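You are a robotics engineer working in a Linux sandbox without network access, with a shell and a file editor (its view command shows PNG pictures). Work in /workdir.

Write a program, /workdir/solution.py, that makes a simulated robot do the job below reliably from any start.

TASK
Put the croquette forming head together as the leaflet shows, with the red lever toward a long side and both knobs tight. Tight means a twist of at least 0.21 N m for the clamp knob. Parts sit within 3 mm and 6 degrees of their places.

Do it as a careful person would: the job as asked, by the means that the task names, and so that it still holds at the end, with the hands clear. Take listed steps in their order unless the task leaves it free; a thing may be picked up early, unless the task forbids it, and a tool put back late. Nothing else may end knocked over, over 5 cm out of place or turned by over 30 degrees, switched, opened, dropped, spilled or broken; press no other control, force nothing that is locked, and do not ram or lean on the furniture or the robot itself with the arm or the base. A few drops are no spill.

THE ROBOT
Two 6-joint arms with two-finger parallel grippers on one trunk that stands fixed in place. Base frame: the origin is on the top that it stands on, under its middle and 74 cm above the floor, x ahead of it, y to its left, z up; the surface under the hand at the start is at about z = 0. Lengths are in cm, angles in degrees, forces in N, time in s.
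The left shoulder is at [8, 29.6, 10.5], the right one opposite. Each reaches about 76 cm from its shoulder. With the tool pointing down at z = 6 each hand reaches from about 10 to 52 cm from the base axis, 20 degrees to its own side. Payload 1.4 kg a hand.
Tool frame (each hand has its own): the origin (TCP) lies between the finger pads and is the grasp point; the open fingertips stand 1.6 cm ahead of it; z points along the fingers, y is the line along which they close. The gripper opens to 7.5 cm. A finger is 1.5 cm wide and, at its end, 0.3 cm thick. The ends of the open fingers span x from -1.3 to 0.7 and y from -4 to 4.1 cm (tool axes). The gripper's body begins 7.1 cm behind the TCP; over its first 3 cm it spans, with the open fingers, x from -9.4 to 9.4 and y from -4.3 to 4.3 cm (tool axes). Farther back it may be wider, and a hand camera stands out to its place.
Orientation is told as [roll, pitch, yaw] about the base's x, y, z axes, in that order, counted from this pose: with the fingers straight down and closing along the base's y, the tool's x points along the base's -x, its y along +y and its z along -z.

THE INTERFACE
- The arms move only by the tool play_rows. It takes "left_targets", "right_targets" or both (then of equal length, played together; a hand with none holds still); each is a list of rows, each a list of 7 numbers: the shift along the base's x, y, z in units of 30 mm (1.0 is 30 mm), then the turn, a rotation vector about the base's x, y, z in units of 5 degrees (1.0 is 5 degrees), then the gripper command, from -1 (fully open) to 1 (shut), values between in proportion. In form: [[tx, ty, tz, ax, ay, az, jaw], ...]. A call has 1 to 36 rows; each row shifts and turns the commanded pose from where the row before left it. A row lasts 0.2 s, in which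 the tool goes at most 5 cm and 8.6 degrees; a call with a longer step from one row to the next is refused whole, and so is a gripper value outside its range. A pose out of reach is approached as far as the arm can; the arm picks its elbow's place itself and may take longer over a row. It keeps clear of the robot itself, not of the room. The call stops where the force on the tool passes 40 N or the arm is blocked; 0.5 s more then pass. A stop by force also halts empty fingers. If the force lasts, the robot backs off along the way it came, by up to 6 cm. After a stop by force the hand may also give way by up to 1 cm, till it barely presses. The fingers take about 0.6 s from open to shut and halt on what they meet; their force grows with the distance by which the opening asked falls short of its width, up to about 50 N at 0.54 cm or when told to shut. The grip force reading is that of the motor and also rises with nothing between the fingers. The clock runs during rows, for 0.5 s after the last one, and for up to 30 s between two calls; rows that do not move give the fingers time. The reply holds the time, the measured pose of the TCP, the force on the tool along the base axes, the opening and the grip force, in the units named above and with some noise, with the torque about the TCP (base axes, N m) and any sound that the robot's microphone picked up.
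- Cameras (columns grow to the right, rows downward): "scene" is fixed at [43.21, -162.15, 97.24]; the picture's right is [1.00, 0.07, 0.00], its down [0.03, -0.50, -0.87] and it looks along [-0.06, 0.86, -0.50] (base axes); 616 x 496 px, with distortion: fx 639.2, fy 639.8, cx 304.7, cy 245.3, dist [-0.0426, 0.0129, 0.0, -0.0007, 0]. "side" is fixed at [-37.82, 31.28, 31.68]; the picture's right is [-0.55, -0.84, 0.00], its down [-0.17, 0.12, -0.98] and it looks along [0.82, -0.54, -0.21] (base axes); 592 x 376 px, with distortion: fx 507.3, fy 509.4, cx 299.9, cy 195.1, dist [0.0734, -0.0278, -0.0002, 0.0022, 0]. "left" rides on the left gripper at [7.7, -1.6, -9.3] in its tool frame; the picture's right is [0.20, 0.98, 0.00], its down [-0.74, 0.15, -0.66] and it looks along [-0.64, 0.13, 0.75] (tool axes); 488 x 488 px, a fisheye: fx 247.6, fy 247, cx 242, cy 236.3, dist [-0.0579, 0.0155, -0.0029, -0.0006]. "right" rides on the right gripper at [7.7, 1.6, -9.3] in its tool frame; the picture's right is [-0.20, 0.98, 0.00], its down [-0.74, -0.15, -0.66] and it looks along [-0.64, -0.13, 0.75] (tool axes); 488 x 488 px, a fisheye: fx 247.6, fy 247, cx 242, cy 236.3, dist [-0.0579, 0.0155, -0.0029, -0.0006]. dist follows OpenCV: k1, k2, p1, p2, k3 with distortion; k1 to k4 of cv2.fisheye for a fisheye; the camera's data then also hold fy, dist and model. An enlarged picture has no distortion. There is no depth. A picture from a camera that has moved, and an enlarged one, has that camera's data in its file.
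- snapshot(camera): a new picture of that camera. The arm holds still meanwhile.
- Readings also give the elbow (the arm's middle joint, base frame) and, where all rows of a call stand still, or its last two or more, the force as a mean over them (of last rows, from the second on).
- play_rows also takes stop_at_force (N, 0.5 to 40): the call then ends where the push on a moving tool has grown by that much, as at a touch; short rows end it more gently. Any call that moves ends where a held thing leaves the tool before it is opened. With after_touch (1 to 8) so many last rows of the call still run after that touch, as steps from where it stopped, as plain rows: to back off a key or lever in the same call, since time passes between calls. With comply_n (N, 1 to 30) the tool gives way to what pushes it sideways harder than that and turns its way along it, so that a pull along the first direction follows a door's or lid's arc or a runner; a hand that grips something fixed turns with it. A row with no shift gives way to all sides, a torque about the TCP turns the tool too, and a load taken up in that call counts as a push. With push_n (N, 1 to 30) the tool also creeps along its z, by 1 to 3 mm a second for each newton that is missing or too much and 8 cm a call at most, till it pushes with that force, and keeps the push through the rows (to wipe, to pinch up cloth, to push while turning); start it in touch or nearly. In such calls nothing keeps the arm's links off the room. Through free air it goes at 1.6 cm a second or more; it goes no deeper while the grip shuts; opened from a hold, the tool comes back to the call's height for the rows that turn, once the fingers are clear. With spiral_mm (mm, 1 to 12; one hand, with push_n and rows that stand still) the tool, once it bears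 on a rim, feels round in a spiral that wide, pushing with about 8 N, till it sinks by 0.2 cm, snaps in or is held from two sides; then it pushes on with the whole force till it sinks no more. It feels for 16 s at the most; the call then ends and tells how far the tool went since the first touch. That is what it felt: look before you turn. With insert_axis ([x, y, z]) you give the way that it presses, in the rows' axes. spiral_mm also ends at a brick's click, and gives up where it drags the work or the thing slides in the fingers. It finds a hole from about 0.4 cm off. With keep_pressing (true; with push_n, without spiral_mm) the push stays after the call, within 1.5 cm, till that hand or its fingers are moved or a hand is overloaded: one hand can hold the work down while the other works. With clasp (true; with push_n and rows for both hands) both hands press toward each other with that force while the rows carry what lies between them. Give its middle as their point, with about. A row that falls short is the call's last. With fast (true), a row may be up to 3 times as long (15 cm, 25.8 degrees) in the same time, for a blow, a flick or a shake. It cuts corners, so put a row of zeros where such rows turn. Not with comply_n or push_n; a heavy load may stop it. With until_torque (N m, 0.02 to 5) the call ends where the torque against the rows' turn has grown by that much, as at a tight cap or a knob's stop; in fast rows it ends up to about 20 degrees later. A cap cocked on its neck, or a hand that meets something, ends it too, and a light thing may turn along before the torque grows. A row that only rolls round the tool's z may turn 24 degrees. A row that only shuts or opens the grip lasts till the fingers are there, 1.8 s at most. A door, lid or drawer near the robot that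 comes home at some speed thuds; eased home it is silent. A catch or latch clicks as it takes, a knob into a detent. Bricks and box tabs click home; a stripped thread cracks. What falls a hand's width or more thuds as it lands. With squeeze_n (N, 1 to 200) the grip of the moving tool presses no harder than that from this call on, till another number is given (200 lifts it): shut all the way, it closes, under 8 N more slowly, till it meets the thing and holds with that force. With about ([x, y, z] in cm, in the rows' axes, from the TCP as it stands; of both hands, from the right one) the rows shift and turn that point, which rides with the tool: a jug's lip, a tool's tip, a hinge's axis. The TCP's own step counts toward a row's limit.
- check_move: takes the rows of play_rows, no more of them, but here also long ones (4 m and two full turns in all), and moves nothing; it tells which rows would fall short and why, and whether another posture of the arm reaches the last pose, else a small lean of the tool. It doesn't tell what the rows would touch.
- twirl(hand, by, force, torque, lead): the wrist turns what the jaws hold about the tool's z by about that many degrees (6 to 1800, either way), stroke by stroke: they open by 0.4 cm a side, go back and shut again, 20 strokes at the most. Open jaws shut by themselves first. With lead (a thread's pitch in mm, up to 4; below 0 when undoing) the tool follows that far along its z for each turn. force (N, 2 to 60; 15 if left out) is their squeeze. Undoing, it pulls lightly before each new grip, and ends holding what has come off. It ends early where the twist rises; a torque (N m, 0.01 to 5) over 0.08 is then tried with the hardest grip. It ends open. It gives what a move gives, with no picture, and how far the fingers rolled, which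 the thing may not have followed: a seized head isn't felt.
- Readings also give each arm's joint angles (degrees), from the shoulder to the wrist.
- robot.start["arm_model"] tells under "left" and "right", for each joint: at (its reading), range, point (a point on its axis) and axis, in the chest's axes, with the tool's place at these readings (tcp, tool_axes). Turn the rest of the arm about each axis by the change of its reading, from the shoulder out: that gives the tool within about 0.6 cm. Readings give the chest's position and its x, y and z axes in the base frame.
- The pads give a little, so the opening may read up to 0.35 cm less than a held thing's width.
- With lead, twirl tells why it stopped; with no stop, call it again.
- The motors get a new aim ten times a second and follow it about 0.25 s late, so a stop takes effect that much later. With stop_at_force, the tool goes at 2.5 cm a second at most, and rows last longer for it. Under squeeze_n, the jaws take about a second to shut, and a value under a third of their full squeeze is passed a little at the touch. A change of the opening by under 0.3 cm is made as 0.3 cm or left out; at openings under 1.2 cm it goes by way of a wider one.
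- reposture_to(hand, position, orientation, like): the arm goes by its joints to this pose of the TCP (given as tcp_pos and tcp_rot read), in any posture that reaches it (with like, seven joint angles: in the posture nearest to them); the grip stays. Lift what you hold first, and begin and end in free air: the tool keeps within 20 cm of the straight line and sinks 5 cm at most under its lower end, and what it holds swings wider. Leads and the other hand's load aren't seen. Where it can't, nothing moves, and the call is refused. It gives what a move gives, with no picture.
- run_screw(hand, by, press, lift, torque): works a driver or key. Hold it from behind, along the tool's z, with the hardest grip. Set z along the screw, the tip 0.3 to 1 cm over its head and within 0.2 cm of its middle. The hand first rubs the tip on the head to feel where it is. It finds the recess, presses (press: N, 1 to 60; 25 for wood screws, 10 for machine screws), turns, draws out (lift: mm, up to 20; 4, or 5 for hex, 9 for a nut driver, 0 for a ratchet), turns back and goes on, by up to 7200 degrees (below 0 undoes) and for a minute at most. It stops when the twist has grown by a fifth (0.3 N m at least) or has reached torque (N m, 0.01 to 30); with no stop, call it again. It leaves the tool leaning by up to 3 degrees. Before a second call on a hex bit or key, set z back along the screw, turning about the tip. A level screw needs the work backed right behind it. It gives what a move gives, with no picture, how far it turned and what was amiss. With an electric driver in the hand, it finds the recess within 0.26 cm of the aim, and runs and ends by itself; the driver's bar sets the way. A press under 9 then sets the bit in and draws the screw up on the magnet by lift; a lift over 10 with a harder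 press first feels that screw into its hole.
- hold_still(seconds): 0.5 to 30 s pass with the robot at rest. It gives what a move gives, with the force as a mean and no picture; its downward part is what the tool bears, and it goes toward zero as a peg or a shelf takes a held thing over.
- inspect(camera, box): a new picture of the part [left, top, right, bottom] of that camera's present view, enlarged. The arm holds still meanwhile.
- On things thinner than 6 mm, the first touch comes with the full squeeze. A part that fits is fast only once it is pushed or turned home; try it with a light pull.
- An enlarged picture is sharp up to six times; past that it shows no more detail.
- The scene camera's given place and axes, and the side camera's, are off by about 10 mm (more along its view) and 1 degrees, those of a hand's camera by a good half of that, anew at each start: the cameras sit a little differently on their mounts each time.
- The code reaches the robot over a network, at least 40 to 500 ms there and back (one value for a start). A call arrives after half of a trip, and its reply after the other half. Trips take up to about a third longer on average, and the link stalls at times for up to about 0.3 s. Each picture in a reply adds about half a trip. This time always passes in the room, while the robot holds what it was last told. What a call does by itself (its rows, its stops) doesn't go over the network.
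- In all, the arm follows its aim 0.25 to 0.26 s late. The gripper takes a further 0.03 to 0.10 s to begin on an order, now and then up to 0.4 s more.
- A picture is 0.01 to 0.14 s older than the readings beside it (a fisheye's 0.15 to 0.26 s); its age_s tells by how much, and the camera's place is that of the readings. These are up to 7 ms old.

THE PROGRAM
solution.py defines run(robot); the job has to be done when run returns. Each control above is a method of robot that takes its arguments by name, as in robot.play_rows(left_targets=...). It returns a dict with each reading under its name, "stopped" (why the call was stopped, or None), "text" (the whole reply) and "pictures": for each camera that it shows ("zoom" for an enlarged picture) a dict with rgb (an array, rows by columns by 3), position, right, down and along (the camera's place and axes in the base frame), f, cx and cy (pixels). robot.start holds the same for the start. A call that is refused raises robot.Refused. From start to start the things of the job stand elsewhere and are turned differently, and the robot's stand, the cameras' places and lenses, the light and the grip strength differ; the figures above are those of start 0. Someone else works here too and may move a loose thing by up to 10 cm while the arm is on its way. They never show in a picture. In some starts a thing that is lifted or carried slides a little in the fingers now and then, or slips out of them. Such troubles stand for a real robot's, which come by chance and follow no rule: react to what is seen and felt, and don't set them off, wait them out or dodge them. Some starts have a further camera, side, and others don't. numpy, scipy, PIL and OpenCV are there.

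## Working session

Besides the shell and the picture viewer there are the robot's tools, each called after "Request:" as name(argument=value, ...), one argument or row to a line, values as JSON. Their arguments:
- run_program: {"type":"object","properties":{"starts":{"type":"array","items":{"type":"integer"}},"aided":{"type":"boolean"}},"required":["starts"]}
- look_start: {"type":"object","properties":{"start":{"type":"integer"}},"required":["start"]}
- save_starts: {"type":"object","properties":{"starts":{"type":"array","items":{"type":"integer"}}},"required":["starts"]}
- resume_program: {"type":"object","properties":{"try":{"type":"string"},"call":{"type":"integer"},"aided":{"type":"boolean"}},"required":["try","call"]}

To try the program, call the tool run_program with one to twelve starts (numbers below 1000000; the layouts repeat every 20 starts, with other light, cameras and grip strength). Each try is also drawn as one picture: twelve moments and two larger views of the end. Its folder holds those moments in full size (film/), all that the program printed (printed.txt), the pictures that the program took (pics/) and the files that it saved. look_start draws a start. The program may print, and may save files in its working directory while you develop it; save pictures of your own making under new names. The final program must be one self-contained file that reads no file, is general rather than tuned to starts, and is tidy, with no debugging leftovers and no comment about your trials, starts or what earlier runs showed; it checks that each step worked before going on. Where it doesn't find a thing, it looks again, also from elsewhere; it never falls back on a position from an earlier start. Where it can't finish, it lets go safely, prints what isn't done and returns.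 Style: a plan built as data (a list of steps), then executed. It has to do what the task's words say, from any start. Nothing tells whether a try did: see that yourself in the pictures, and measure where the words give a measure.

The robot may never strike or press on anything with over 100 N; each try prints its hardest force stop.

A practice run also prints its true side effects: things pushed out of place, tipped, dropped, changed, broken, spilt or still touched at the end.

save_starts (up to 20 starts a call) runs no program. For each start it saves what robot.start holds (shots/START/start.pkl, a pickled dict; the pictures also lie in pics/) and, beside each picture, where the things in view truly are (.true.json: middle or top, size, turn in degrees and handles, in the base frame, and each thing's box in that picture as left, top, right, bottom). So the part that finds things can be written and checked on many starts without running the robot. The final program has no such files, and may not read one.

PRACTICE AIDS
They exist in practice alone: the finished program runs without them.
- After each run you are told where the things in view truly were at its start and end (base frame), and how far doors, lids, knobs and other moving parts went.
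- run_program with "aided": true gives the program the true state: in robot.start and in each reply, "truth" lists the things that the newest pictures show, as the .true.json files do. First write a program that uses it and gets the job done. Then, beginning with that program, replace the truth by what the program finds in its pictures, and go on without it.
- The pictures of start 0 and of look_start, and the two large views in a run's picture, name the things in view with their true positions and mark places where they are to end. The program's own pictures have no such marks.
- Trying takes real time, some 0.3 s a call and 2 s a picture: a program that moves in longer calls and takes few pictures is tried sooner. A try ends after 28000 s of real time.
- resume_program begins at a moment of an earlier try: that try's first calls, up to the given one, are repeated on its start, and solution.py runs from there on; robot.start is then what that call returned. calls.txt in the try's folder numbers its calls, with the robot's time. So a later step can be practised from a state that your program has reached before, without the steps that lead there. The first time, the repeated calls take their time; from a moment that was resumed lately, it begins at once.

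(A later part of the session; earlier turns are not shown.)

```bash
cd /workdir; cat src/sprawl.py
```

```text
# ---------------------------------------------------------------- parts that have come down askew or on the work

# By how many degrees a part may be tilted, and in what steps its turns are tried.
SPRAWLS = {kind: (180, 18) for kind in FACES} | {"ring": (77, 11), "bridge": (63, 9)}
ASKEW = np.array([0.6, 0.6, 0.6, 0.12, 0.12, 0.15])
# centre and axis: where and along which line the pads meet the part (its frame); cost: how infirm that hold is.
Pinch = namedtuple("Pinch", "centre axis width cost")


def pinches_round(centre, width, cost=0.0):
    return [Pinch(centre, (*polar(1, a), 0), width, cost) for a in range(0, 180, 15)]


def pinches_by_faces(places, thickness):
    return [Pinch((x, y, thickness / 2), UP, thickness, 0.5) for x, y in places]


PINCHES = {
    "jaw": pinches_round(PEG + 2.2 * UP, 1.2) + pinches_by_faces([(1.35, 1.1), (4.5, -0.9), (3.9, 2.6)], JAW_TOP),
    "ring": [Pinch((*polar(3.54, a), 0.5), (*polar(1, a), 0), 4.2, 0.0) for a in range(-45, 226, 15)]
    + pinches_round((0, -LEVER, 1.8), 1.8, 2.0)
    + pinches_by_faces([polar(4.2, a) for a in range(-60, 241, 15)], RING_TOP),
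    "bridge": [Pinch((0, 0, 0.7), (0, 1, 0), 5.5, 0.0)]
    + pinches_by_faces([(0, 1.8), (0, -1.8), (3, 0), (-3, 0), (7, 0), (-7, 0)], BRIDGE_TOP),
} | {kind: pinches_round(heights[0] * UP, GRIPS[kind].width) for kind, heights in SIDE_HEIGHTS.items()}


def spread_tips(steepest, step):
    """Turns that tip the upright by up to steepest degrees, evenly spread at about that step."""
    counts = {tilt: max(1, round(360 * np.sin(np.radians(tilt)) / step)) for tilt in range(0, steepest + 1, step)}
    return [turn([*polar(np.radians(tilt), 360 * k / n), 0]) for tilt, n in counts.items() for k in range(n)]


def strange_edges(view, bench):
    """Per direction, those edges in the picture that the map does not account for."""
    field, eye = view.directions(5), inv(view.T)
    uv, normal, _ = Edges(view, bench.bodies(), eye, most=5000).seen(eye)
    known, (column, row) = np.zeros_like(field), np.round(uv).astype(int).T
    for beside in (-1, 0, 1):
        known[(direction_index(normal) + beside) % 8, row, column] = 1
    return (field - field.mean(0, np.float32)) * [1 - cv2.dilate(layer, np.ones((11, 11))) for layer in known]


class EdgeCloud:
    """How well some pictures agree on a strange edge, for each direction and each cell of the space over the table."""

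    CELL, HALF, HEIGHT = 0.5, 19.0, 13.0
    DIRECTIONS = np.array([R[:, 2] for R in spread_tips(80, 26)])

    def __init__(self, views, centre, bench):
        across = np.arange(-self.HALF, self.HALF, self.CELL)
        z, y, x = np.meshgrid(np.arange(0, self.HEIGHT, self.CELL), across, across, indexing="ij")
        self.places = np.stack([centre[0] + x, centre[1] + y, z], -1)
        P, (leaflet, stand) = self.places.reshape(-1, 3), bench.fixtures[1]
        table = ConvexHull(np.vstack(bench.used)).equations
        total, count = np.zeros((len(self.DIRECTIONS), len(P)), np.float32), np.ones(len(P), np.float32)
        for view in views:
            eye, lens = inv(view.T), view.T[:3, 3]
            behind = P + (P - lens) * P[:, 2:] / (lens[2] - P[:, 2:])
            shown = np.nonzero((behind[:, :2] @ table[:, :2].T + table[:, 2]).max(1) < 3.0)[0]
            shown = shown[view.clear(apply(eye, P[shown]), 0.3)]
            shown = shown[~leaflet.blocks(apply(inv(stand), behind[shown]), apply(inv(stand), lens), 0.5)]
            uv, *beside = (view.project(apply(eye, P[shown] + d)) for d in np.eye(4, 3, -1) / 10)
            column, row = np.round(uv).astype(int).T
            edges = strange_edges(view, bench)[:, row, column]
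            for layer, along in zip(total, np.tensordot(self.DIRECTIONS, beside - uv, 1)):
                layer[shown] += edges[(direction_index(along) + 4) % 8, np.arange(len(shown))]
            count[shown] += 1
        free = bench.relief().under(P, 0.25) <= np.maximum(P[:, 2] - 0.3, 0)
        self.layers = (free * (total.clip(0) / count) ** 2 / 255).reshape(-1, *z.shape).astype(np.uint16)

    def matches(self, kind, most):
        """The likeliest poses of a part, however it lies."""
        shape, (steepest, step), found = SHAPES[kind], SPRAWLS[kind], []
        pick = np.linspace(0, len(shape.points) - 1, 80).astype(int)
        points, tangents = shape.points[pick] - middle_of(kind), shape.tangents[pick]
        for tip, yaw in product(spread_tips(steepest, step), range(0, PERIODS.get(kind, 1), step)):
            R = tip @ about_z(yaw)
            cells = np.round(points @ R.T / self.CELL).astype(int)[:, ::-1]
            first = -cells.min(0)
            size = np.minimum(self.layers.shape[1:] - np.ptp(cells, axis=0), (15, 999, 999))
            if size[0] > 0:
                total = np.zeros(size, np.uint16)
                for k, (z, y, x) in zip(np.abs(tangents @ R.T @ self.DIRECTIONS.T).argmax(1), cells + first):
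                    total += self.layers[k, z:z + size[0], y:y + size[1], x:x + size[2]]
                middle = self.places[tuple(first + np.unravel_index(total.argmax(), size))]
                found.append((int(total.max()), pose(R, middle - R @ middle_of(kind))))
        chosen = []
        for _, T in sorted(found, key=lambda f: -f[0]):
            if len(chosen) < most and all(np.abs(apply(T - U, points)).max() > 2.0 for U in chosen):
                chosen.append(T)
        return chosen


def fit_askew(views, kind, T, others, spread=ASKEW):
    """Refine a rough pose in several pictures, one after the other."""
    middle = pose(p=middle_of(kind))
    for reach in (10, 5):
        doubt = np.diag(spread ** 2)
        for view in views:
            eye = inv(view.T)
            fit = fit_edges(view, [(SHAPES[kind], inv(middle))], eye @ T @ middle, doubt,
                            [(shape, eye @ B) for shape, B in others], reach)
            T = view.T @ fit.X @ inv(middle)
            doubt = np.linalg.inv(np.linalg.inv(doubt) + fit.info) + np.diag((spread / 4) ** 2)
    return T


def find_askew(views, bench, kind, centre):
    """The pose of such a part near the centre, or None if the pictures do not show one."""
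    found, relief = [], bench.relief()
    for rough in EdgeCloud(views, centre, bench).matches(kind, 20):
        T = fit_askew(views, kind, rough, bench.bodies())
        seen, points = bench.evidence(views, kind, T), apply(T, SHAPES[kind].points)
        if points[:, 2].min() > -0.5 and relief.clearance(points, 0.75) < 0.8:
            found.append((seen.share * seen.weight / (seen.weight + 0.2) - 0.03 * bench.strikes(kind, T), T))
    support, T = max(found, key=lambda f: f[0], default=(0, None))
    return T if support > CERTAIN else None


def rescuing_grasp(arm, bench, part):
    """The easiest way to go in along the fingers and pinch the part, so that it can be laid down right side up."""
    best, around, everything = NO_GRASP, bench.relief(part), bench.relief()
    for pinch, sign, swing in product(PINCHES[part.kind], (1, -1), range(0, 360, 10)):
        y = sign * np.array(pinch.axis, float)
        z = turn(np.radians(swing) * y) @ (UP if abs(y[2]) < 0.5 else (1, 0, 0))
        G = pose(np.array([cross(y, z), y, z]).T, pinch.centre) @ pose(p=0.5 * UP - GRIP_POINT)
        T, opening = part.T @ G, pinch.width + PICK_GAP
        cost = pinch.cost + np.interp(z[2], (-0.95, -0.7, 0, 0.35, 1), (0, 0.5, 2, 6, 9))
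        if T[2, 2] > -0.2 or cost >= best.cost or arm.margin(backed(T, 7)) < 1.5:
            continue
        cost += awkwardness(arm, around, T, opening, 3.0, 0.5) + 2 * has_failed(bench, T)
        points = hand_points(round(opening, 1))
        if cost < best.cost and everything.clearance(apply(backed(T, 7), points), 0.5) > 0:
            cost += sum(extra for room, extra in ((0.1, np.inf), (0.4, 1.0))
                        if part.shape.blocks(apply(G, points), apply(G, -1000 * UP), room).any())
            if cost < best.cost:
                best = Grasp(cost, part, GRIPS[part.kind]._replace(width=pinch.width), G, None)
    return best


class Rescuer:
    """Finds a missing part however it lies, and lays it on the table again."""

    def __init__(self, hand, scout):
        self.hand, self.scout, self.arm, self.bench = hand, scout, hand.arm, hand.bench

    def close_on(self, grasp):
        arm, bench, part, opening = self.arm, self.bench, grasp.part, grasp.grip.width + PICK_GAP
        self.hand.reach(backed(part.T @ grasp.hand, 7.0), opening)
        for distance in (7.0, 4.0, 3.5):
            arm.settle(backed(part.T @ grasp.hand, distance))
            views = [arm.look_at(part.points())]
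            part.T = fit_askew(views, part.kind, part.T, bench.bodies(part), ASKEW / 2)
            seen = bench.evidence(views, part.kind, part.T, part)
            if seen.weight > 0.5 and seen.share < 0.4:
                raise Trouble(f"the {part.kind} is not where it was")
        T = part.T @ grasp.hand
        bench.bad_grasps.append(T)
        arm.move(T, 0.4)
        arm.move(pose(p=(T - arm.tool())[:3, 3].clip(-0.5, 0.5)) @ T, 0.3)
        arm.grip(0.0)
        if not self.hand.has(grasp.grip):
            arm.grip(opening)
            arm.move(backed(T, 5.0))
            raise Trouble(f"the fingers missed the {part.kind}")

    def rescue(self, kind, centre):
        """Tells whether such a part was found near the centre."""
        arm, bench, hand = self.arm, self.bench, self.hand
        views = [arm.look() for _ in self.scout.circle(centre, 14.0)]
        T = find_askew(views, bench, kind, centre)
        if T is None:
            return False
        part = bench.add(kind, T)
        try:
            grasp = rescuing_grasp(arm, bench, part)
            if grasp is NO_GRASP:
                raise Trouble(f"the hand cannot get at the {kind}")
            self.close_on(grasp)
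        except Trouble:
            bench.forget(part)
            raise
        hand.note_held(part, grasp.grip, inv(arm.tool()) @ part.T)
        arm.lift(max(2.0, 1.0 - bench.relief(part).clearance(part.points(), 1.0)))
        hand.free()
        self.scout.search(part.middle())
        return True
```

```bash
cd /workdir; cat src/job.py
```

```text
# ---------------------------------------------------------------- fitting parts

HOVER = 0.4
PROBES = [(0, 0, 0), (0, 0, 0), *((*polar(0.08, a), 0) for a in (0, 180, 90, 270)),
          *((*polar(0.15, a), 0) for a in (45, 225, 135, 315))]
MATING = {"jaw": [PIN, (*JAW_TIP, 0)], "ring": [(3.1, 0, 0), (-3.1, 0, 0)], "bridge": [(STUD_X, 0, 0), (-STUD_X, 0, 0)]}
SLACK = {"jaw": 1.0, "ring": 1.6, "bridge": 1.0, "sleeve": 1.2, "knob": 0.8, "nozzle": 0.7, "tube": 1.0}


def misalignment(kind, miss):
    """How far the part's holes and edges are off sideways, measured against the play that they have."""
    points = np.array(MATING.get(kind, [(0, 0, 0)]), float)
    return np.hypot(*(miss[:3] + np.cross(miss[3:], points))[:, :2].T).max() / SLACK[kind]


def look_at_seat(arm, bench, part):
    plate = bench.plate.points()
    near = np.linalg.norm(plate[:, :2] - part.middle()[:2], axis=1) < 8.5
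    return arm.look_at(np.vstack([part.points(), plate[near]]))


class Fitter:
    """Carries out the Fitting steps."""

    def __init__(self, hand):
        self.hand, self.arm, self.bench = hand, hand.arm, hand.bench

    def fetch(self, step, wary):
        """Take up a part for the step, by way of a nearer spot if need be; gives its seat."""
        arm, bench = self.arm, self.bench
        parts = [p for p in bench.loose(step.kind) if p.points()[:, 2].min() > 1.0] or bench.loose(step.kind)
        if not parts:
            raise Trouble(f"no {step.kind} was found")
        for _ in range(5):
            targets = [bench.plate.T @ seat for seat in step.seats]
            grasp, direct = choose_grasp(arm, bench, parts, targets, step.depth + 1.2)
            if grasp is NO_GRASP:
                break
            self.hand.pick(grasp, wary)
            if direct:
                return inv(bench.plate.T) @ grasp.target
            self.hand.set_down(grasp.target)
        for part in parts:
            bench.forget(part)
        bench.bad_grasps.clear()
        raise Trouble(f"the hand cannot get at the {step.kind}")

    def line_up(self, step, seat):
        """Bring the held part to rest just over the seat; gives the seat's pose as last seen."""
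        arm, hand, part, lift = self.arm, self.hand, self.hand.part, pose(p=(step.depth + HOVER) * UP)
        target = self.bench.plate.T @ seat
        for look in range(7):
            if look:
                arm.settle(target @ lift @ inv(hand.hold), 0.6)
            part.T = arm.tool() @ hand.hold
            view = look_at_seat(arm, self.bench, part)
            hand.sight_held(view)
            target = self.bench.sight_guides(view, step.onto) @ seat
            if arm.margin(target @ inv(hand.hold)) < 0 or self.bench.relief(part).clearance(
                    apply(target @ inv(hand.hold), hand_points(round(arm.opening(), 1))), 0.0) < -0.5:
                raise Trouble(f"the {part.kind} has slid too far in the fingers")
            miss = gap(target @ lift, part.T)
            if part.kind not in PERIODS:
                target, miss[5] = target @ flat(0, 0, np.degrees(miss[5])), 0
            if look and misalignment(part.kind, miss) < 0.07 + 0.01 * look and abs(miss[2]) < 0.3:
                break
        return target

    def level(self, target):
        """How high the held part is over the target."""
        return gap(target, self.arm.tool() @ self.hand.hold)[2]

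    def enter(self, step, seat):
        """Get the held part started on its guides, trying a little to each side if it lands on them."""
        arm = self.arm
        over = max(step.depth + HOVER, STUD_TOP - seat[2, 3]) + 1.0
        self.hand.carry(raised(self.bench.plate.T @ seat, over) @ inv(self.hand.hold))
        for aside in PROBES:
            target = self.line_up(step, seat @ pose(p=np.add(step.bias, aside)))
            above, wanted = arm.goal(), step.depth - (0.95 if step.kind == "jaw" else 0.7)
            arm.move(raised(above, wanted - self.level(target), target[:3, 2]), 0.4)
            if self.level(target) < wanted + 0.35:
                return target
            arm.move(raised(above, 0.8))
        raise Trouble(f"the {step.kind} does not go on")

    def insert(self, target):
        """Take the part down to its seat, shaking it loose where it catches; tells whether it got there."""
        arm, level, catches = self.arm, self.level(target), 0
        bottom = raised(arm.goal(), -level, target[:3, 2])
        while catches < 4:
            wanted = max(level - 2.0, -0.25 - 0.15 * catches)
            arm.move(raised(bottom, wanted, target[:3, 2]), 0.4)
            level = self.level(target)
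            if level > wanted + 0.5:
                catches += 1
                arm.play_joints(arm.shake(raised(bottom, max(wanted, level - 0.9), target[:3, 2])))
                level = self.level(target)
            if level < 0.25 + 0.07 * catches:
                return True
        return False

    def draw_off(self, step, target):
        """Take a part that has jammed back off its guides."""
        self.arm.move(raised(self.arm.tool(), step.depth + HOVER + 1.0 - self.level(target), target[:3, 2]), 0.4)
        self.hand.sight_held(self.hand.look_at_held())

    def check_seat(self, step, part, seat):
        """See where the part has ended up; it counts as fitted only if that is its seat."""
        bench, spread, swing = self.bench, [0.2, 0.2, 0.3, 0.04, 0.04, 0.05], 0.06 * (part.kind in PERIODS)
        part.T = bench.plate.T @ seat
        view = look_at_seat(self.arm, bench, part)
        bodies, middle = about_middle(part.kind, bench.sight_assembly(view, part) @ seat)
        fit = seek(view, bodies, middle, spread, bench.bodies(part), 0.3, swing)
        if fit.share < 0.55:
            fits = [seek(view, bodies, raised(middle, level), spread, bench.bodies(part), 1.0, 4 * swing)
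                    for level in np.arange(0, step.depth + 0.3, 0.35)]
            fit = max([fit] + [f for f in fits if f.share > fit.share + 0.08], key=lambda f: f.share)
        shift, sight_line = fit.X[:3, 3] - middle[:3, 3], unit(middle[:3, 3] - view.T[:3, 3])
        shift -= 0.5 * (shift @ sight_line) * sight_line
        if fit.share < 0.4:
            bench.forget(part)
            raise Trouble(f"the {part.kind} is not at its place")
        if np.linalg.norm(shift) > 0.28 or np.linalg.norm(gap(middle, fit.X)[3:]) > np.radians(5):
            part.T, part.seat = fit.X @ bodies[0][1], None
            raise Trouble(f"the {part.kind} does not sit right")
        part.seat = seat

    def check_jaws(self):
        """See that no fitted jaw has been knocked out of place, as long as nothing can lie over them."""
        arm, bench = self.arm, self.bench
        above = [part for part in bench.parts if part.points()[:, 2].min() > 1.0]
        if above and all(part.kind == "jaw" for part in above) and not bench.missing():
            azimuth, radius = arm.polar(bench.plate.middle())
            self.hand.reach(arm.station(azimuth, radius + 3, 11.5), LOOKING_OPENING)
            for jaw in bench.fitted():
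                self.check_seat(PLAN[0], jaw, jaw.seat)

    def fit(self, step, wary):
        seat = self.fetch(step, wary)
        part = self.hand.part
        for last_try in (False, False, True):
            target = self.enter(step, seat)
            if self.insert(raised(target, step.ease)) or last_try:
                break
            self.draw_off(step, target)
        self.hand.let_go()
        self.check_seat(step, part, seat)
        return part


# ---------------------------------------------------------------- screwing the knobs down

# Torques (N m) beyond what the hand feels when it turns a free knob.
SNUG, TIGHT, TIGHT_ENOUGH = 0.11, 0.39, 0.28
RUNNING_SQUEEZE, FULL_SQUEEZE = 20, 200
MOST_TURNS = 10


class Screwer:
    """Carries out the Screwing steps."""

    def __init__(self, hand):
        self.hand, self.arm, self.bench = hand, hand.arm, hand.bench

    def sight_knob(self, knob, seat):
        """Look at a knob on its stud; gives its height above the seat."""
        bench = self.bench
        view = look_at_seat(self.arm, bench, knob)
        target = bench.sight_assembly(view, knob) @ seat
        expected = raised(target, knob.seat[2, 3] - seat[2, 3])
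        spread = [0.05, 0.05, 0.3, 0.02, 0.02, 0.1]
        fit = seek(view, [(knob.shape, np.eye(4))], expected, spread, bench.bodies(knob), 0.1, 0)
        if fit.share < 0.4:
            bench.forget(knob)
            raise Trouble("the knob is not on its stud")
        height = gap(target, fit.X)[2]
        knob.seat, knob.T = raised(seat, max(height, 0)), fit.X
        return height

    def take(self, knob, seat, hand, squeeze):
        """Shut the fingers on the knob; gives the pose of its foot."""
        arm = self.arm
        for _ in range(3):
            arm.settle(pose(p=knob.T[:3, 3]) @ hand, 0.3)
            self.sight_knob(knob, seat)
            foot = pose(p=knob.T[:3, 3])
            if np.linalg.norm(gap(foot @ hand, arm.tool())[:3] * [1, 0.6, 0.6]) < 0.22:
                break
        arm.grip(0.0, squeeze_n=squeeze)
        if not self.hand.has(GRIPS["knob"]):
            raise Trouble("the fingers missed the knob")
        return foot

    def run_down(self, foot, stroke):
        """Turn the knob through one stroke; gives the torque at its end, or infinity if that rose on the way."""
        try:
            self.arm.play(paced([self.arm.goal()] + [foot @ hand for hand in stroke[1:]], 3.0), until_torque=0.12)
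        except Halted:
            return np.inf
        return self.arm.twist()

    def tighten(self, foot, stroke, idle):
        """Turn the knob a few degrees at a time; tells whether it took the full torque."""
        torques = [0.0] * 4
        for turned in range(3, STROKE_STEP * (len(stroke) - 1) + 1, 3):
            self.arm.play([foot @ flat(0, 0, -turned) @ stroke[0]] * 2)
            torques.append(self.arm.twist() - idle)
            if np.mean(torques[-2:]) > TIGHT:
                return True
        return np.mean(torques[-5:]) > TIGHT_ENOUGH

    def swing_to(self, foot, stroke, start):
        """Take the open fingers round the knob to that pose of the stroke."""
        arm = self.arm
        now = int(np.argmin([np.linalg.norm(gap(foot @ hand, arm.tool())[3:]) for hand in stroke]))
        way = stroke[start:now][::-1] if start < now else stroke[min(now + 1, start):start + 1]
        arm.play(paced([arm.goal()] + [raised(foot @ hand, 0.3) for hand in way], 3.0))

    def screw(self, step):
        arm, rise = self.arm, GRIPS["knob"].rise
        knobs = [part for part in self.bench.fitted() if part.kind == "knob"]
        knob = min(knobs, key=lambda part: np.linalg.norm(gap(part.seat, step.seat)[:3]))
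        stroke = best_stroke(arm, self.bench, knob)
        middle, idling, snug = max(0, len(stroke) // 2 - 3), [], False
        self.hand.reach(raised(pose(p=knob.T[:3, 3]) @ stroke[0], rise), KNOB_OPENING)
        for _ in range(MOST_TURNS * 360 // (STROKE_STEP * (len(stroke) - 1))):
            idle, tight = np.median(idling or [0.05]), False
            try:
                if snug:
                    foot = self.take(knob, step.seat, stroke[middle], FULL_SQUEEZE)
                    snug, tight = False, self.tighten(foot, stroke[middle:middle + 7], idle)
                else:
                    foot = self.take(knob, step.seat, stroke[0], RUNNING_SQUEEZE)
                    idling.append(self.run_down(foot, stroke))
                    snug = idling[-1] > idle + SNUG
                    idling = [torque for torque in idling if torque < 0.3]
            finally:
                arm.grip(KNOB_OPENING, squeeze_n=FULL_SQUEEZE)
            if tight:
                arm.lift(rise + 0.5)
                if self.sight_knob(knob, step.seat) > 0.5:
                    raise Trouble("the knob is stiff but not down")
                return knob
            self.swing_to(foot, stroke, middle if snug else 0)
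        raise Trouble("the knob does not get tight")


# ---------------------------------------------------------------- working through the plan

ATTEMPTS = 7


class Job:
    def __init__(self, robot):
        self.arm = Arm(robot)
        self.bench = Bench(self.arm.chain.base)
        self.scout, self.hand = Scout(self.arm, self.bench), Hand(self.arm, self.bench)
        self.fitter, self.screwer, self.rescuer = Fitter(self.hand), Screwer(self.hand), Rescuer(self.hand, self.scout)
        self.done = {}

    def pending(self):
        """The steps that are not done, or whose part is no longer in place."""
        return [step for step in PLAN if self.done.get(step.name) not in self.bench.fitted()]

    def recover(self, where):
        """After a mishap at that place, look everything over and bring back what has come down badly."""
        bench = self.bench
        self.scout.find_plate_again()
        self.scout.search(where)
        for part in bench.parts:
            if part.seat is None and bench.strikes(part.kind, part.T) == 2:
                bench.forget(part)  # it may not lie the way it seems to
        for kind in bench.missing():
            for last_seen in [part for part in bench.struck if part.kind == kind][-1:] + [bench.plate]:
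                if self.rescuer.rescue(kind, last_seen.middle()):
                    break
        self.fitter.check_jaws()

    def take_stock(self, step, troubled):
        """Make sure that the hand is empty and the map is good enough for the step."""
        where = self.arm.tool()[:3, 3]
        self.hand.free()
        if not self.bench.parts:
            self.scout.survey()
        elif troubled:
            self.recover(where)
        if isinstance(step, Fitting) and not self.bench.loose(step.kind):
            self.scout.search(self.bench.plate.middle())

    def work(self):
        failures, troubled = Counter(), False
        while self.pending():
            step = self.pending()[0]
            try:
                self.take_stock(step, troubled)
                if isinstance(step, Fitting):
                    self.done[step.name] = self.fitter.fit(step, wary=not troubled)
                else:
                    self.done[step.name] = self.screwer.screw(step)
                troubled = False
            except Trouble as trouble:
                print(f"{step.name}: {trouble}")
                failures[step.name] += 1
                troubled = True
                if failures[step.name] == ATTEMPTS:
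                    return

    def withdraw(self):
        """End with the hand empty and away from the work."""
        for _ in range(3):
            with suppress(Trouble):
                self.hand.free()
                self.scout.go(self.arm.station(-20, 22, 16))
                return


def run(robot):
    park_left_arm(robot)
    job = Job(robot)
    try:
        job.work()
    finally:
        job.withdraw()
    left = [step.name for step in job.pending()]
    print("Not done: " + "; ".join(left) if left else "The forming head is put together.")
```

```bash
cd /workdir; cat src/hand.py src/scout.py src/plan.py
```

```text
# ---------------------------------------------------------------- picking up and setting down

IN_HAND = np.array([0.15, 0.05, 0.15, 0.012, 0.025, 0.04])
UPSIDE_DOWN_HANDICAP = 0.1
BACK_OFF = 2.5
SIDESTEPS = [np.r_[polar(r, a), 0.7] for r in (0, 0.7, 1.4, 2.0) for a in range(0, 360, 30)]


def likely_holds(hold, point):
    """The hold once the fingers have centred the part's point: with its sides pressed flat to the pads, or not."""
    squaring = np.arcsin(hold[1, 2]) * unit(cross((0, 1, 0), hold[:3, 2]))
    return [pose(R, apply(hold, point) * (1, 0, 1) - R @ point) for R in (turn(squaring) @ hold[:3, :3], hold[:3, :3])]


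class Hand:
    """The gripper with the part that it holds by a grip; hold is that part's pose in the tool's frame."""

    def __init__(self, arm, bench):
        self.arm, self.bench = arm, bench
        self.part, self.grip, self.hold, self.doubt, self.share = None, None, None, None, 0.0

    def reach(self, T, opening):
        self.arm.travel(self.arm.within_reach(T), self.bench.skyline(), opening)

    def carry(self, T):
        self.doubt = np.diag(IN_HAND ** 2)
        load = apply(self.hold, self.part.shape.points[::3])
        self.arm.travel(self.arm.within_reach(T), self.bench.skyline(self.part), 0.0, load)

    def has(self, grip):
        """Whether the fingers stand as far apart as they do in that grip."""
        return -0.5 < self.arm.opening() - grip.width < 0.3

    def sight_loose(self, part, first=False):
        """Look at a loose part from close by and note where it lies, unless it is hidden from there."""
        if screened(self.arm, self.bench.relief(part), self.arm.tool(), part) > 0.6:
            return
        view, before = self.arm.look_at(part.points()), part.T
        poses = [before, overturned(part.kind, before)] if first and part.kind in TWO_ENDED else [before]
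        fits = [seek_part(view, part.kind, T, self.bench.bodies(part), 2.0 if first else 1.0) for T in poses]
        fit = max(fits, key=lambda fit: fit.share + UPSIDE_DOWN_HANDICAP * (fit.X[2, 2] < -0.5))
        if fit.share < 0.45:
            raise Trouble(f"the {part.kind} is not where it was")
        part.T = fit.X
        if before[:3, 2] @ part.T[:3, 2] < 0:
            raise Overturned(f"the {part.kind} is the other way round")

    def look_at_held(self):
        return self.arm.look_at(apply(self.arm.tool() @ self.hold, self.part.shape.points), least=100)

    def slid_hold(self, view, others):
        """Of the ways in which the part can have slid or swung in the fingers, the one that the picture shows."""
        pad = pose(p=GRIP_POINT - (0, 0, 0.7))
        swings = [pad @ pose(turn(np.radians([0, pitch, spin]))) @ inv(pad) @ self.hold
                  for pitch in range(-24, 25, 4) for spin in (range(-18, 19, 6) if self.part.kind == "jaw" else [0])]
        grid, eye = lattice((1.0, 0.125), None, (1.25, 0.125), None, None, None), inv(self.arm.mount)
        found = [(best_shift(view, [(self.part.shape, hold)], eye, grid, others, blur=4), hold) for hold in swings]
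        (X, _), hold = max(found, key=lambda f: f[0][1])
        return self.arm.mount @ X @ hold

    def sight_held(self, view):
        """Note how the part sits in the hand."""
        part, eye, hold = self.part, inv(self.arm.mount), self.hold
        others = [(shape, inv(view.T) @ B) for shape, B in self.bench.bodies(part)]
        behind = Edges(view, others, np.eye(4), most=2000).seen(np.eye(4))
        fit = fit_edges(view, [(part.shape, hold)], eye, self.doubt, others, reach=12, rivals=behind)
        if fit.share < self.share - 0.08:
            slid = self.slid_hold(view, others)
            second = fit_edges(view, [(part.shape, slid)], eye, 2 * IN_HAND, others, reach=12, rivals=behind)
            if second.share > fit.share + 0.05:
                fit, hold, self.doubt = second, slid, np.diag(IN_HAND ** 2)
        if fit.share < 0.4 or not self.has(self.grip):
            raise Trouble(f"the {part.kind} is not in the hand as it should be")
        self.hold, self.share = self.arm.mount @ fit.X @ hold, fit.share
        self.doubt = np.linalg.inv(np.linalg.inv(self.doubt) + fit.info) + np.diag((IN_HAND / 4) ** 2)
        part.T = view.tool @ self.hold

    def close_on(self, grasp, wary):
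        """Steer the open fingers onto the part by sight and shut them; when wary, check its neighbours first."""
        arm, part, grip = self.arm, grasp.part, grasp.grip
        self.reach(backed(arm.above(part.T @ grasp.hand, 3.0), BACK_OFF), grip.width + PICK_GAP)
        if wary and self.bench.review([arm.look()]):
            raise Trouble("something has been moved")
        self.sight_loose(part, first=True)
        for _ in range(4):
            arm.settle(arm.above(part.T @ grasp.hand, grip.rise), 0.6)
            self.sight_loose(part)
            if np.linalg.norm(gap(arm.above(part.T @ grasp.hand, grip.rise), arm.tool())[:3] * [1, 0.6, 0.4]) < 0.18:
                break
        T, tipped = part.T @ grasp.hand, abs(arm.tool()[2, 1])
        if tipped > 0.15:  # the lower finger rises as the hand closes, which makes room to go deeper
            arm.lower(T)
            arm.grip(grip.width + 0.6)
        if arm.lower(raised(T, -tipped)) < 0.5 + tipped:
            arm.grip(0.0)
        if arm.asked or not self.has(grip):
            self.bench.bad_grasps.append(T)
            arm.grip(grip.width + PICK_GAP)
            arm.lift(grip.rise + 1.0)
            raise Trouble(f"the fingers missed the {part.kind}")

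    def lift_clear(self, rise):
        """Raise the held part over its neighbours; on the table it first draws away so as not to catch on one."""
        arm, relief = self.arm, self.bench.relief(self.part)
        points = apply(arm.tool() @ self.hold, self.part.shape.points)
        if points[:, 2].min() < 1.0:
            both = np.vstack([points, apply(arm.tool(), hand_points(round(arm.opening(), 1)))])
            step = max(SIDESTEPS, key=lambda s: sum(relief.clearance(both + s, r) > 0 for r in (0.25, 0.75, 1.25)))
            if step[:2].any():
                arm.move(arm.within_reach(pose(p=step) @ arm.goal()), 0.4)
                points += step
        arm.lift(max(rise, 1.0 - relief.clearance(points, 1.0)))

    def note_held(self, part, grip, hold):
        self.part, self.grip, self.hold = part, grip, hold
        self.doubt, self.share = np.diag(IN_HAND ** 2), 0.65

    def pick(self, grasp, wary):
        arm, part = self.arm, grasp.part
        try:
            self.close_on(grasp, wary)
        except Trouble as trouble:
            if isinstance(trouble, (Unreachable, Halted)):
                self.bench.bad_grasps.append(part.T @ grasp.hand)
            if not isinstance(trouble, (Unreachable, Overturned)):
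                self.bench.forget(part)
            raise
        holds = likely_holds(inv(arm.tool()) @ part.T, apply(grasp.hand, GRIP_POINT))
        self.note_held(part, grasp.grip, holds[0])
        self.lift_clear(grasp.grip.rise)
        arm.move(arm.within_reach(backed(arm.goal(), BACK_OFF)))
        view = self.look_at_held()
        shares = [fit_edges(view, [(part.shape, hold)], inv(arm.mount), IN_HAND, reach=12).share for hold in holds]
        self.hold = holds[int(np.argmax(shares))]
        self.sight_held(view)

    def let_go(self):
        self.arm.grip(self.grip.width + RELEASE_GAP)
        self.part = None
        if abs(self.hold[1, 2]) > 0.7:  # held by its faces, the part now rests on the lower finger
            self.arm.move(self.arm.within_reach(backed(self.arm.goal(), 6.0)), 0.6)
        self.arm.lift(self.grip.rise + 0.5)

    def set_down(self, target):
        """Stand the held part on the table."""
        arm, part = self.arm, self.part
        self.carry(backed(raised(target @ inv(self.hold), 2.0), BACK_OFF))
        with suppress(Trouble):
            self.sight_held(self.look_at_held())
        T = target @ inv(self.hold)
        arm.settle(raised(T, 1.0), 0.6)
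        arm.touch_down(2.8)
        part.T = laid_flat(part.kind, target)
        self.let_go()

    def free(self):
        """Get the hand empty: put aside what it holds, or note that the part has slipped out."""
        arm, part = self.arm, self.part
        if part is None:
            return
        arm.grip(0.0, squeeze_n=200)
        if arm.opening() < 0.2:
            self.part, part.T = None, arm.tool() @ self.hold
            self.bench.forget(part)
            return
        self.lift_clear(0.5)
        self.set_down(place_to_lay(arm, self.bench, part, self.grip, self.hold))


# ---------------------------------------------------------------- getting to know the table

# Stations are (azimuth, radius, height, lean) about the arm's base; looks round a point are (lean, sideways lean, spin).
FINGER_LOOKS = [(6.0, (15, 24, 13, -20)), (4.0, (-20, 24, 13, -15))]
NEAR_LOOKS = [(-20, 24, 13, -15), (15, 24, 13, -15), (48, 24, 13, -15), (74, 24, 13, -15),
              (68, 36, 12, 0), (42, 36, 12, 0), (15, 36, 12, 0), (-15, 36, 12, 0)]
FAR_LOOKS = [(-28, 45, 12, 10), (-8, 51, 12, 20), (8, 54, 13, 25), (22, 50, 13, 20), (46, 46, 12, 10), (70, 45, 12, 10)]
CIRCLE_LOOKS = [(0, 0, 0), (30, 0, 0), (10, 20, -90), (10, 20, -50),
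                (10, -20, 90), (10, -20, 50), (-15, 0, 0), (15, 0, 20)]
LOOKING_OPENING = 0.6
# The support that a part needs from the pictures while there are more to take, and once there are none.
CERTAIN, LIKELY = 0.54, 0.43


class Scout:
    """Looks over the table with the empty hand and keeps the map up to date."""

    def __init__(self, arm, bench):
        self.arm, self.bench, self.rounds = arm, bench, 0

    def go(self, T, opening=LOOKING_OPENING):
        self.arm.travel(self.arm.within_reach(T), self.bench.skyline(), opening)

    def looks(self, stations):
        """Pictures from those stations that can be reached; each new round of looking shifts them a little."""
        views, shift = [], (0, 6, -6)[self.rounds % 3]
        for azimuth, radius, height, lean in stations:
            with suppress(Unreachable, Halted):
                self.go(self.arm.station(azimuth + shift, radius, height, lean, spin=3 * shift))
                views.append(self.arm.look())
        return views

    def circle(self, centre, distance):
        """Take the hand round a point of the table at that distance; yields at every place that it gets to."""
        azimuth, _ = self.arm.polar(centre)
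        for lean, side, spin in CIRCLE_LOOKS:
            tipped = pose(about_z(azimuth) @ turn([np.radians(side), 0, 0]), centre * (1, 1, 0))
            with suppress(Unreachable, Halted):
                self.go(backed(tipped @ tool_pose((0, 0, 2), 0, lean) @ pose(about_z(-spin)), distance))
                yield

    def sight_fingers(self):
        """Where the fingers are as seen from their camera."""
        arm, fits, given = self.arm, [], inv(self.arm.given_mount)
        grid = lattice((1.2, 0.15), (1.2, 0.15), (1.2, 0.3), None, None, None)
        for opening, station in FINGER_LOOKS:
            self.go(arm.station(*station), opening)
            view = arm.look((124, 170, 364, 410))
            view.hidden, bodies = [], [(finger_outline(view.opening), np.eye(4))]
            start, _ = best_shift(view, bodies, given, grid, blur=4)
            fits.append(fit_edges(view, bodies, start, [0.6, 0.6, 0.6, 0.01, 0.01, 0.01], reach=14, prior=given))
        return [fit for fit in fits if fit.share > 0.55]

    def calibrate(self, views, fingers, plate):
        """Look at the plate from many sides to learn the arm's errors; gives the plate's pose."""
        arm, bodies = self.arm, [(SHAPES["plate"], np.eye(4))]
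        views = views + [arm.look_at(apply(plate, SHAPES["plate"].points)) for _ in self.circle(plate[:3, 3], 10.5)]
        for span in (2.4, 0.6):
            sightings, grid = [], lattice((span, 0.3), (span, 0.3), None, None, None, (span / 25, 0.03))
            for view in views:
                X, _ = best_shift(view, bodies, inv(arm.place_camera(view).T) @ plate, grid, blur=4)
                rough = fit_edges(view, bodies, X, UNCALIBRATED, reach=16)
                fit = fit_edges(view, bodies, rough.X, UNCALIBRATED, reach=6)
                if fit.share > 0.48 and fit.count >= 500:
                    sightings.append((view.joints, fit))
            if len(sightings) < 4:
                raise Trouble("the base plate could not be measured")
            plate = arm.calibrate(sightings, fingers, plate)
        return plate

    def survey(self):
        """Calibrate the arm and draw the first map."""
        arm, bench = self.arm, self.bench
        try:
            fingers = self.sight_fingers()
            views = self.looks(NEAR_LOOKS)
            plate = spot_plate(views)
            if plate is None:
                raise Trouble("the base plate was not found")
            bench.add("plate", self.calibrate(views, fingers, plate))
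            views = [arm.place_camera(view) for view in views]
            bench.fixtures.append((SHAPES["leaflet"], find_leaflet(views, arm.chain.base)))
            bench.detect(views + self.looks(FAR_LOOKS), LIKELY, fallen_too=False)
        finally:
            self.rounds += 1

    def search(self, point):
        """Look the table over around a point, and farther off for as long as parts are missing."""
        arm, bench = self.arm, self.bench
        azimuth, radius = arm.polar(point)
        radius = np.clip(radius, 20, 52)
        lean = np.interp(radius, (20, 36, 52), (-15, 0, 25))
        near = [(azimuth + np.degrees(side / radius), min(radius + out, 54), 11, lean)
                for side, out in ((0, 4), (9, -3), (-9, -3))]
        self.rounds += 1
        seen = []
        for stations in (near, NEAR_LOOKS[:4], NEAR_LOOKS[4:], FAR_LOOKS):
            views = self.looks(stations)
            bench.review(views)
            seen += views
            bench.detect(seen, LIKELY if stations is FAR_LOOKS else CERTAIN, fallen_too=True)
            if not bench.missing():
                return

    def find_plate_again(self):
        """Look for the plate around its last place, and farther off if it is not there."""
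        bench = self.bench
        azimuth, radius = self.arm.polar(bench.plate.middle())
        for stations in ([(azimuth + side, radius - 2, 13, 5) for side in (-10, 10)], NEAR_LOOKS):
            T = spot_plate(self.looks(stations), [bench.plate.T], [(p.shape, p.seat) for p in bench.fitted()])
            if T is not None:
                reversed_ends = abs(wrap(yaw_of(T) - yaw_of(bench.plate.T))) > 90
                bench.put_plate(T @ flat(0, 0, 180 * reversed_ends))
                return
        raise Trouble("the base plate was not found")


# ---------------------------------------------------------------- the plan

# seats: where the part may end (plate frame); onto: the parts that guide it; depth: how far it goes down on them;
# bias: how far to one side it starts, to keep off its neighbours; ease: how much sooner its way down ends, so that it
# is not pressed onto parts that it could drag along.
Fitting = namedtuple("Fitting", "name kind seats onto depth bias ease", defaults=[(0, 0, 0), 0.0])
Screwing = namedtuple("Screwing", "name seat")
JAW_BIASES = [(0, 0, 0)] + [(0.03, 0.06, 0)] * 4 + [(0.07, 0.015, 0)]
JAW_LEVEL = PLATE_TOP + JAW_TOP
BRIDGE_LEVEL = PLATE_TOP + SLEEVE_TOP
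KNOB_LEVEL = BRIDGE_LEVEL + BRIDGE_TOP
THREAD_LEVEL = KNOB_LEVEL + 0.78
NOZZLE_LEVEL = KNOB_LEVEL - SPIGOT
STUDS = (("first", -STUD_X), ("second", STUD_X))
PLAN = [
    *(Fitting(f"jaw {k + 1} on its pin", "jaw", [flat(0, 0, 60 * k, PLATE_TOP)], "plate", JAW_TOP, bias)
      for k, bias in enumerate(JAW_BIASES)),
    Fitting("drive ring over the pegs", "ring", [flat(0, 0, yaw, JAW_LEVEL) for yaw in (0, 180)], "jaw", 1.6,
            ease=0.4),
    *(Fitting(f"{which} sleeve on its stud", "sleeve", [flat(x, 0, 0, PLATE_TOP)], "plate", STUD_TOP - PLATE_TOP)
      for which, x in STUDS),
    Fitting("bridge on the studs", "bridge", [flat(0, 0, 0, BRIDGE_LEVEL)], "plate", STUD_TOP - BRIDGE_LEVEL),
    *(step for which, x in STUDS for step in (
        Fitting(f"{which} knob on its stud", "knob", [flat(x, 0, 0, THREAD_LEVEL)], "plate", STUD_TOP - THREAD_LEVEL),
        Screwing(f"{which} knob screwed tight", flat(x, 0, 0, KNOB_LEVEL)))),
    Fitting("nozzle in the bridge", "nozzle", [flat(0, 0, 0, NOZZLE_LEVEL)], "bridge", SPIGOT),
    Fitting("filling tube in the nozzle", "tube", [flat(0, 0, 0, NOZZLE_LEVEL + NOZZLE_TOP - SHANK)], "nozzle", SHANK),
]
```

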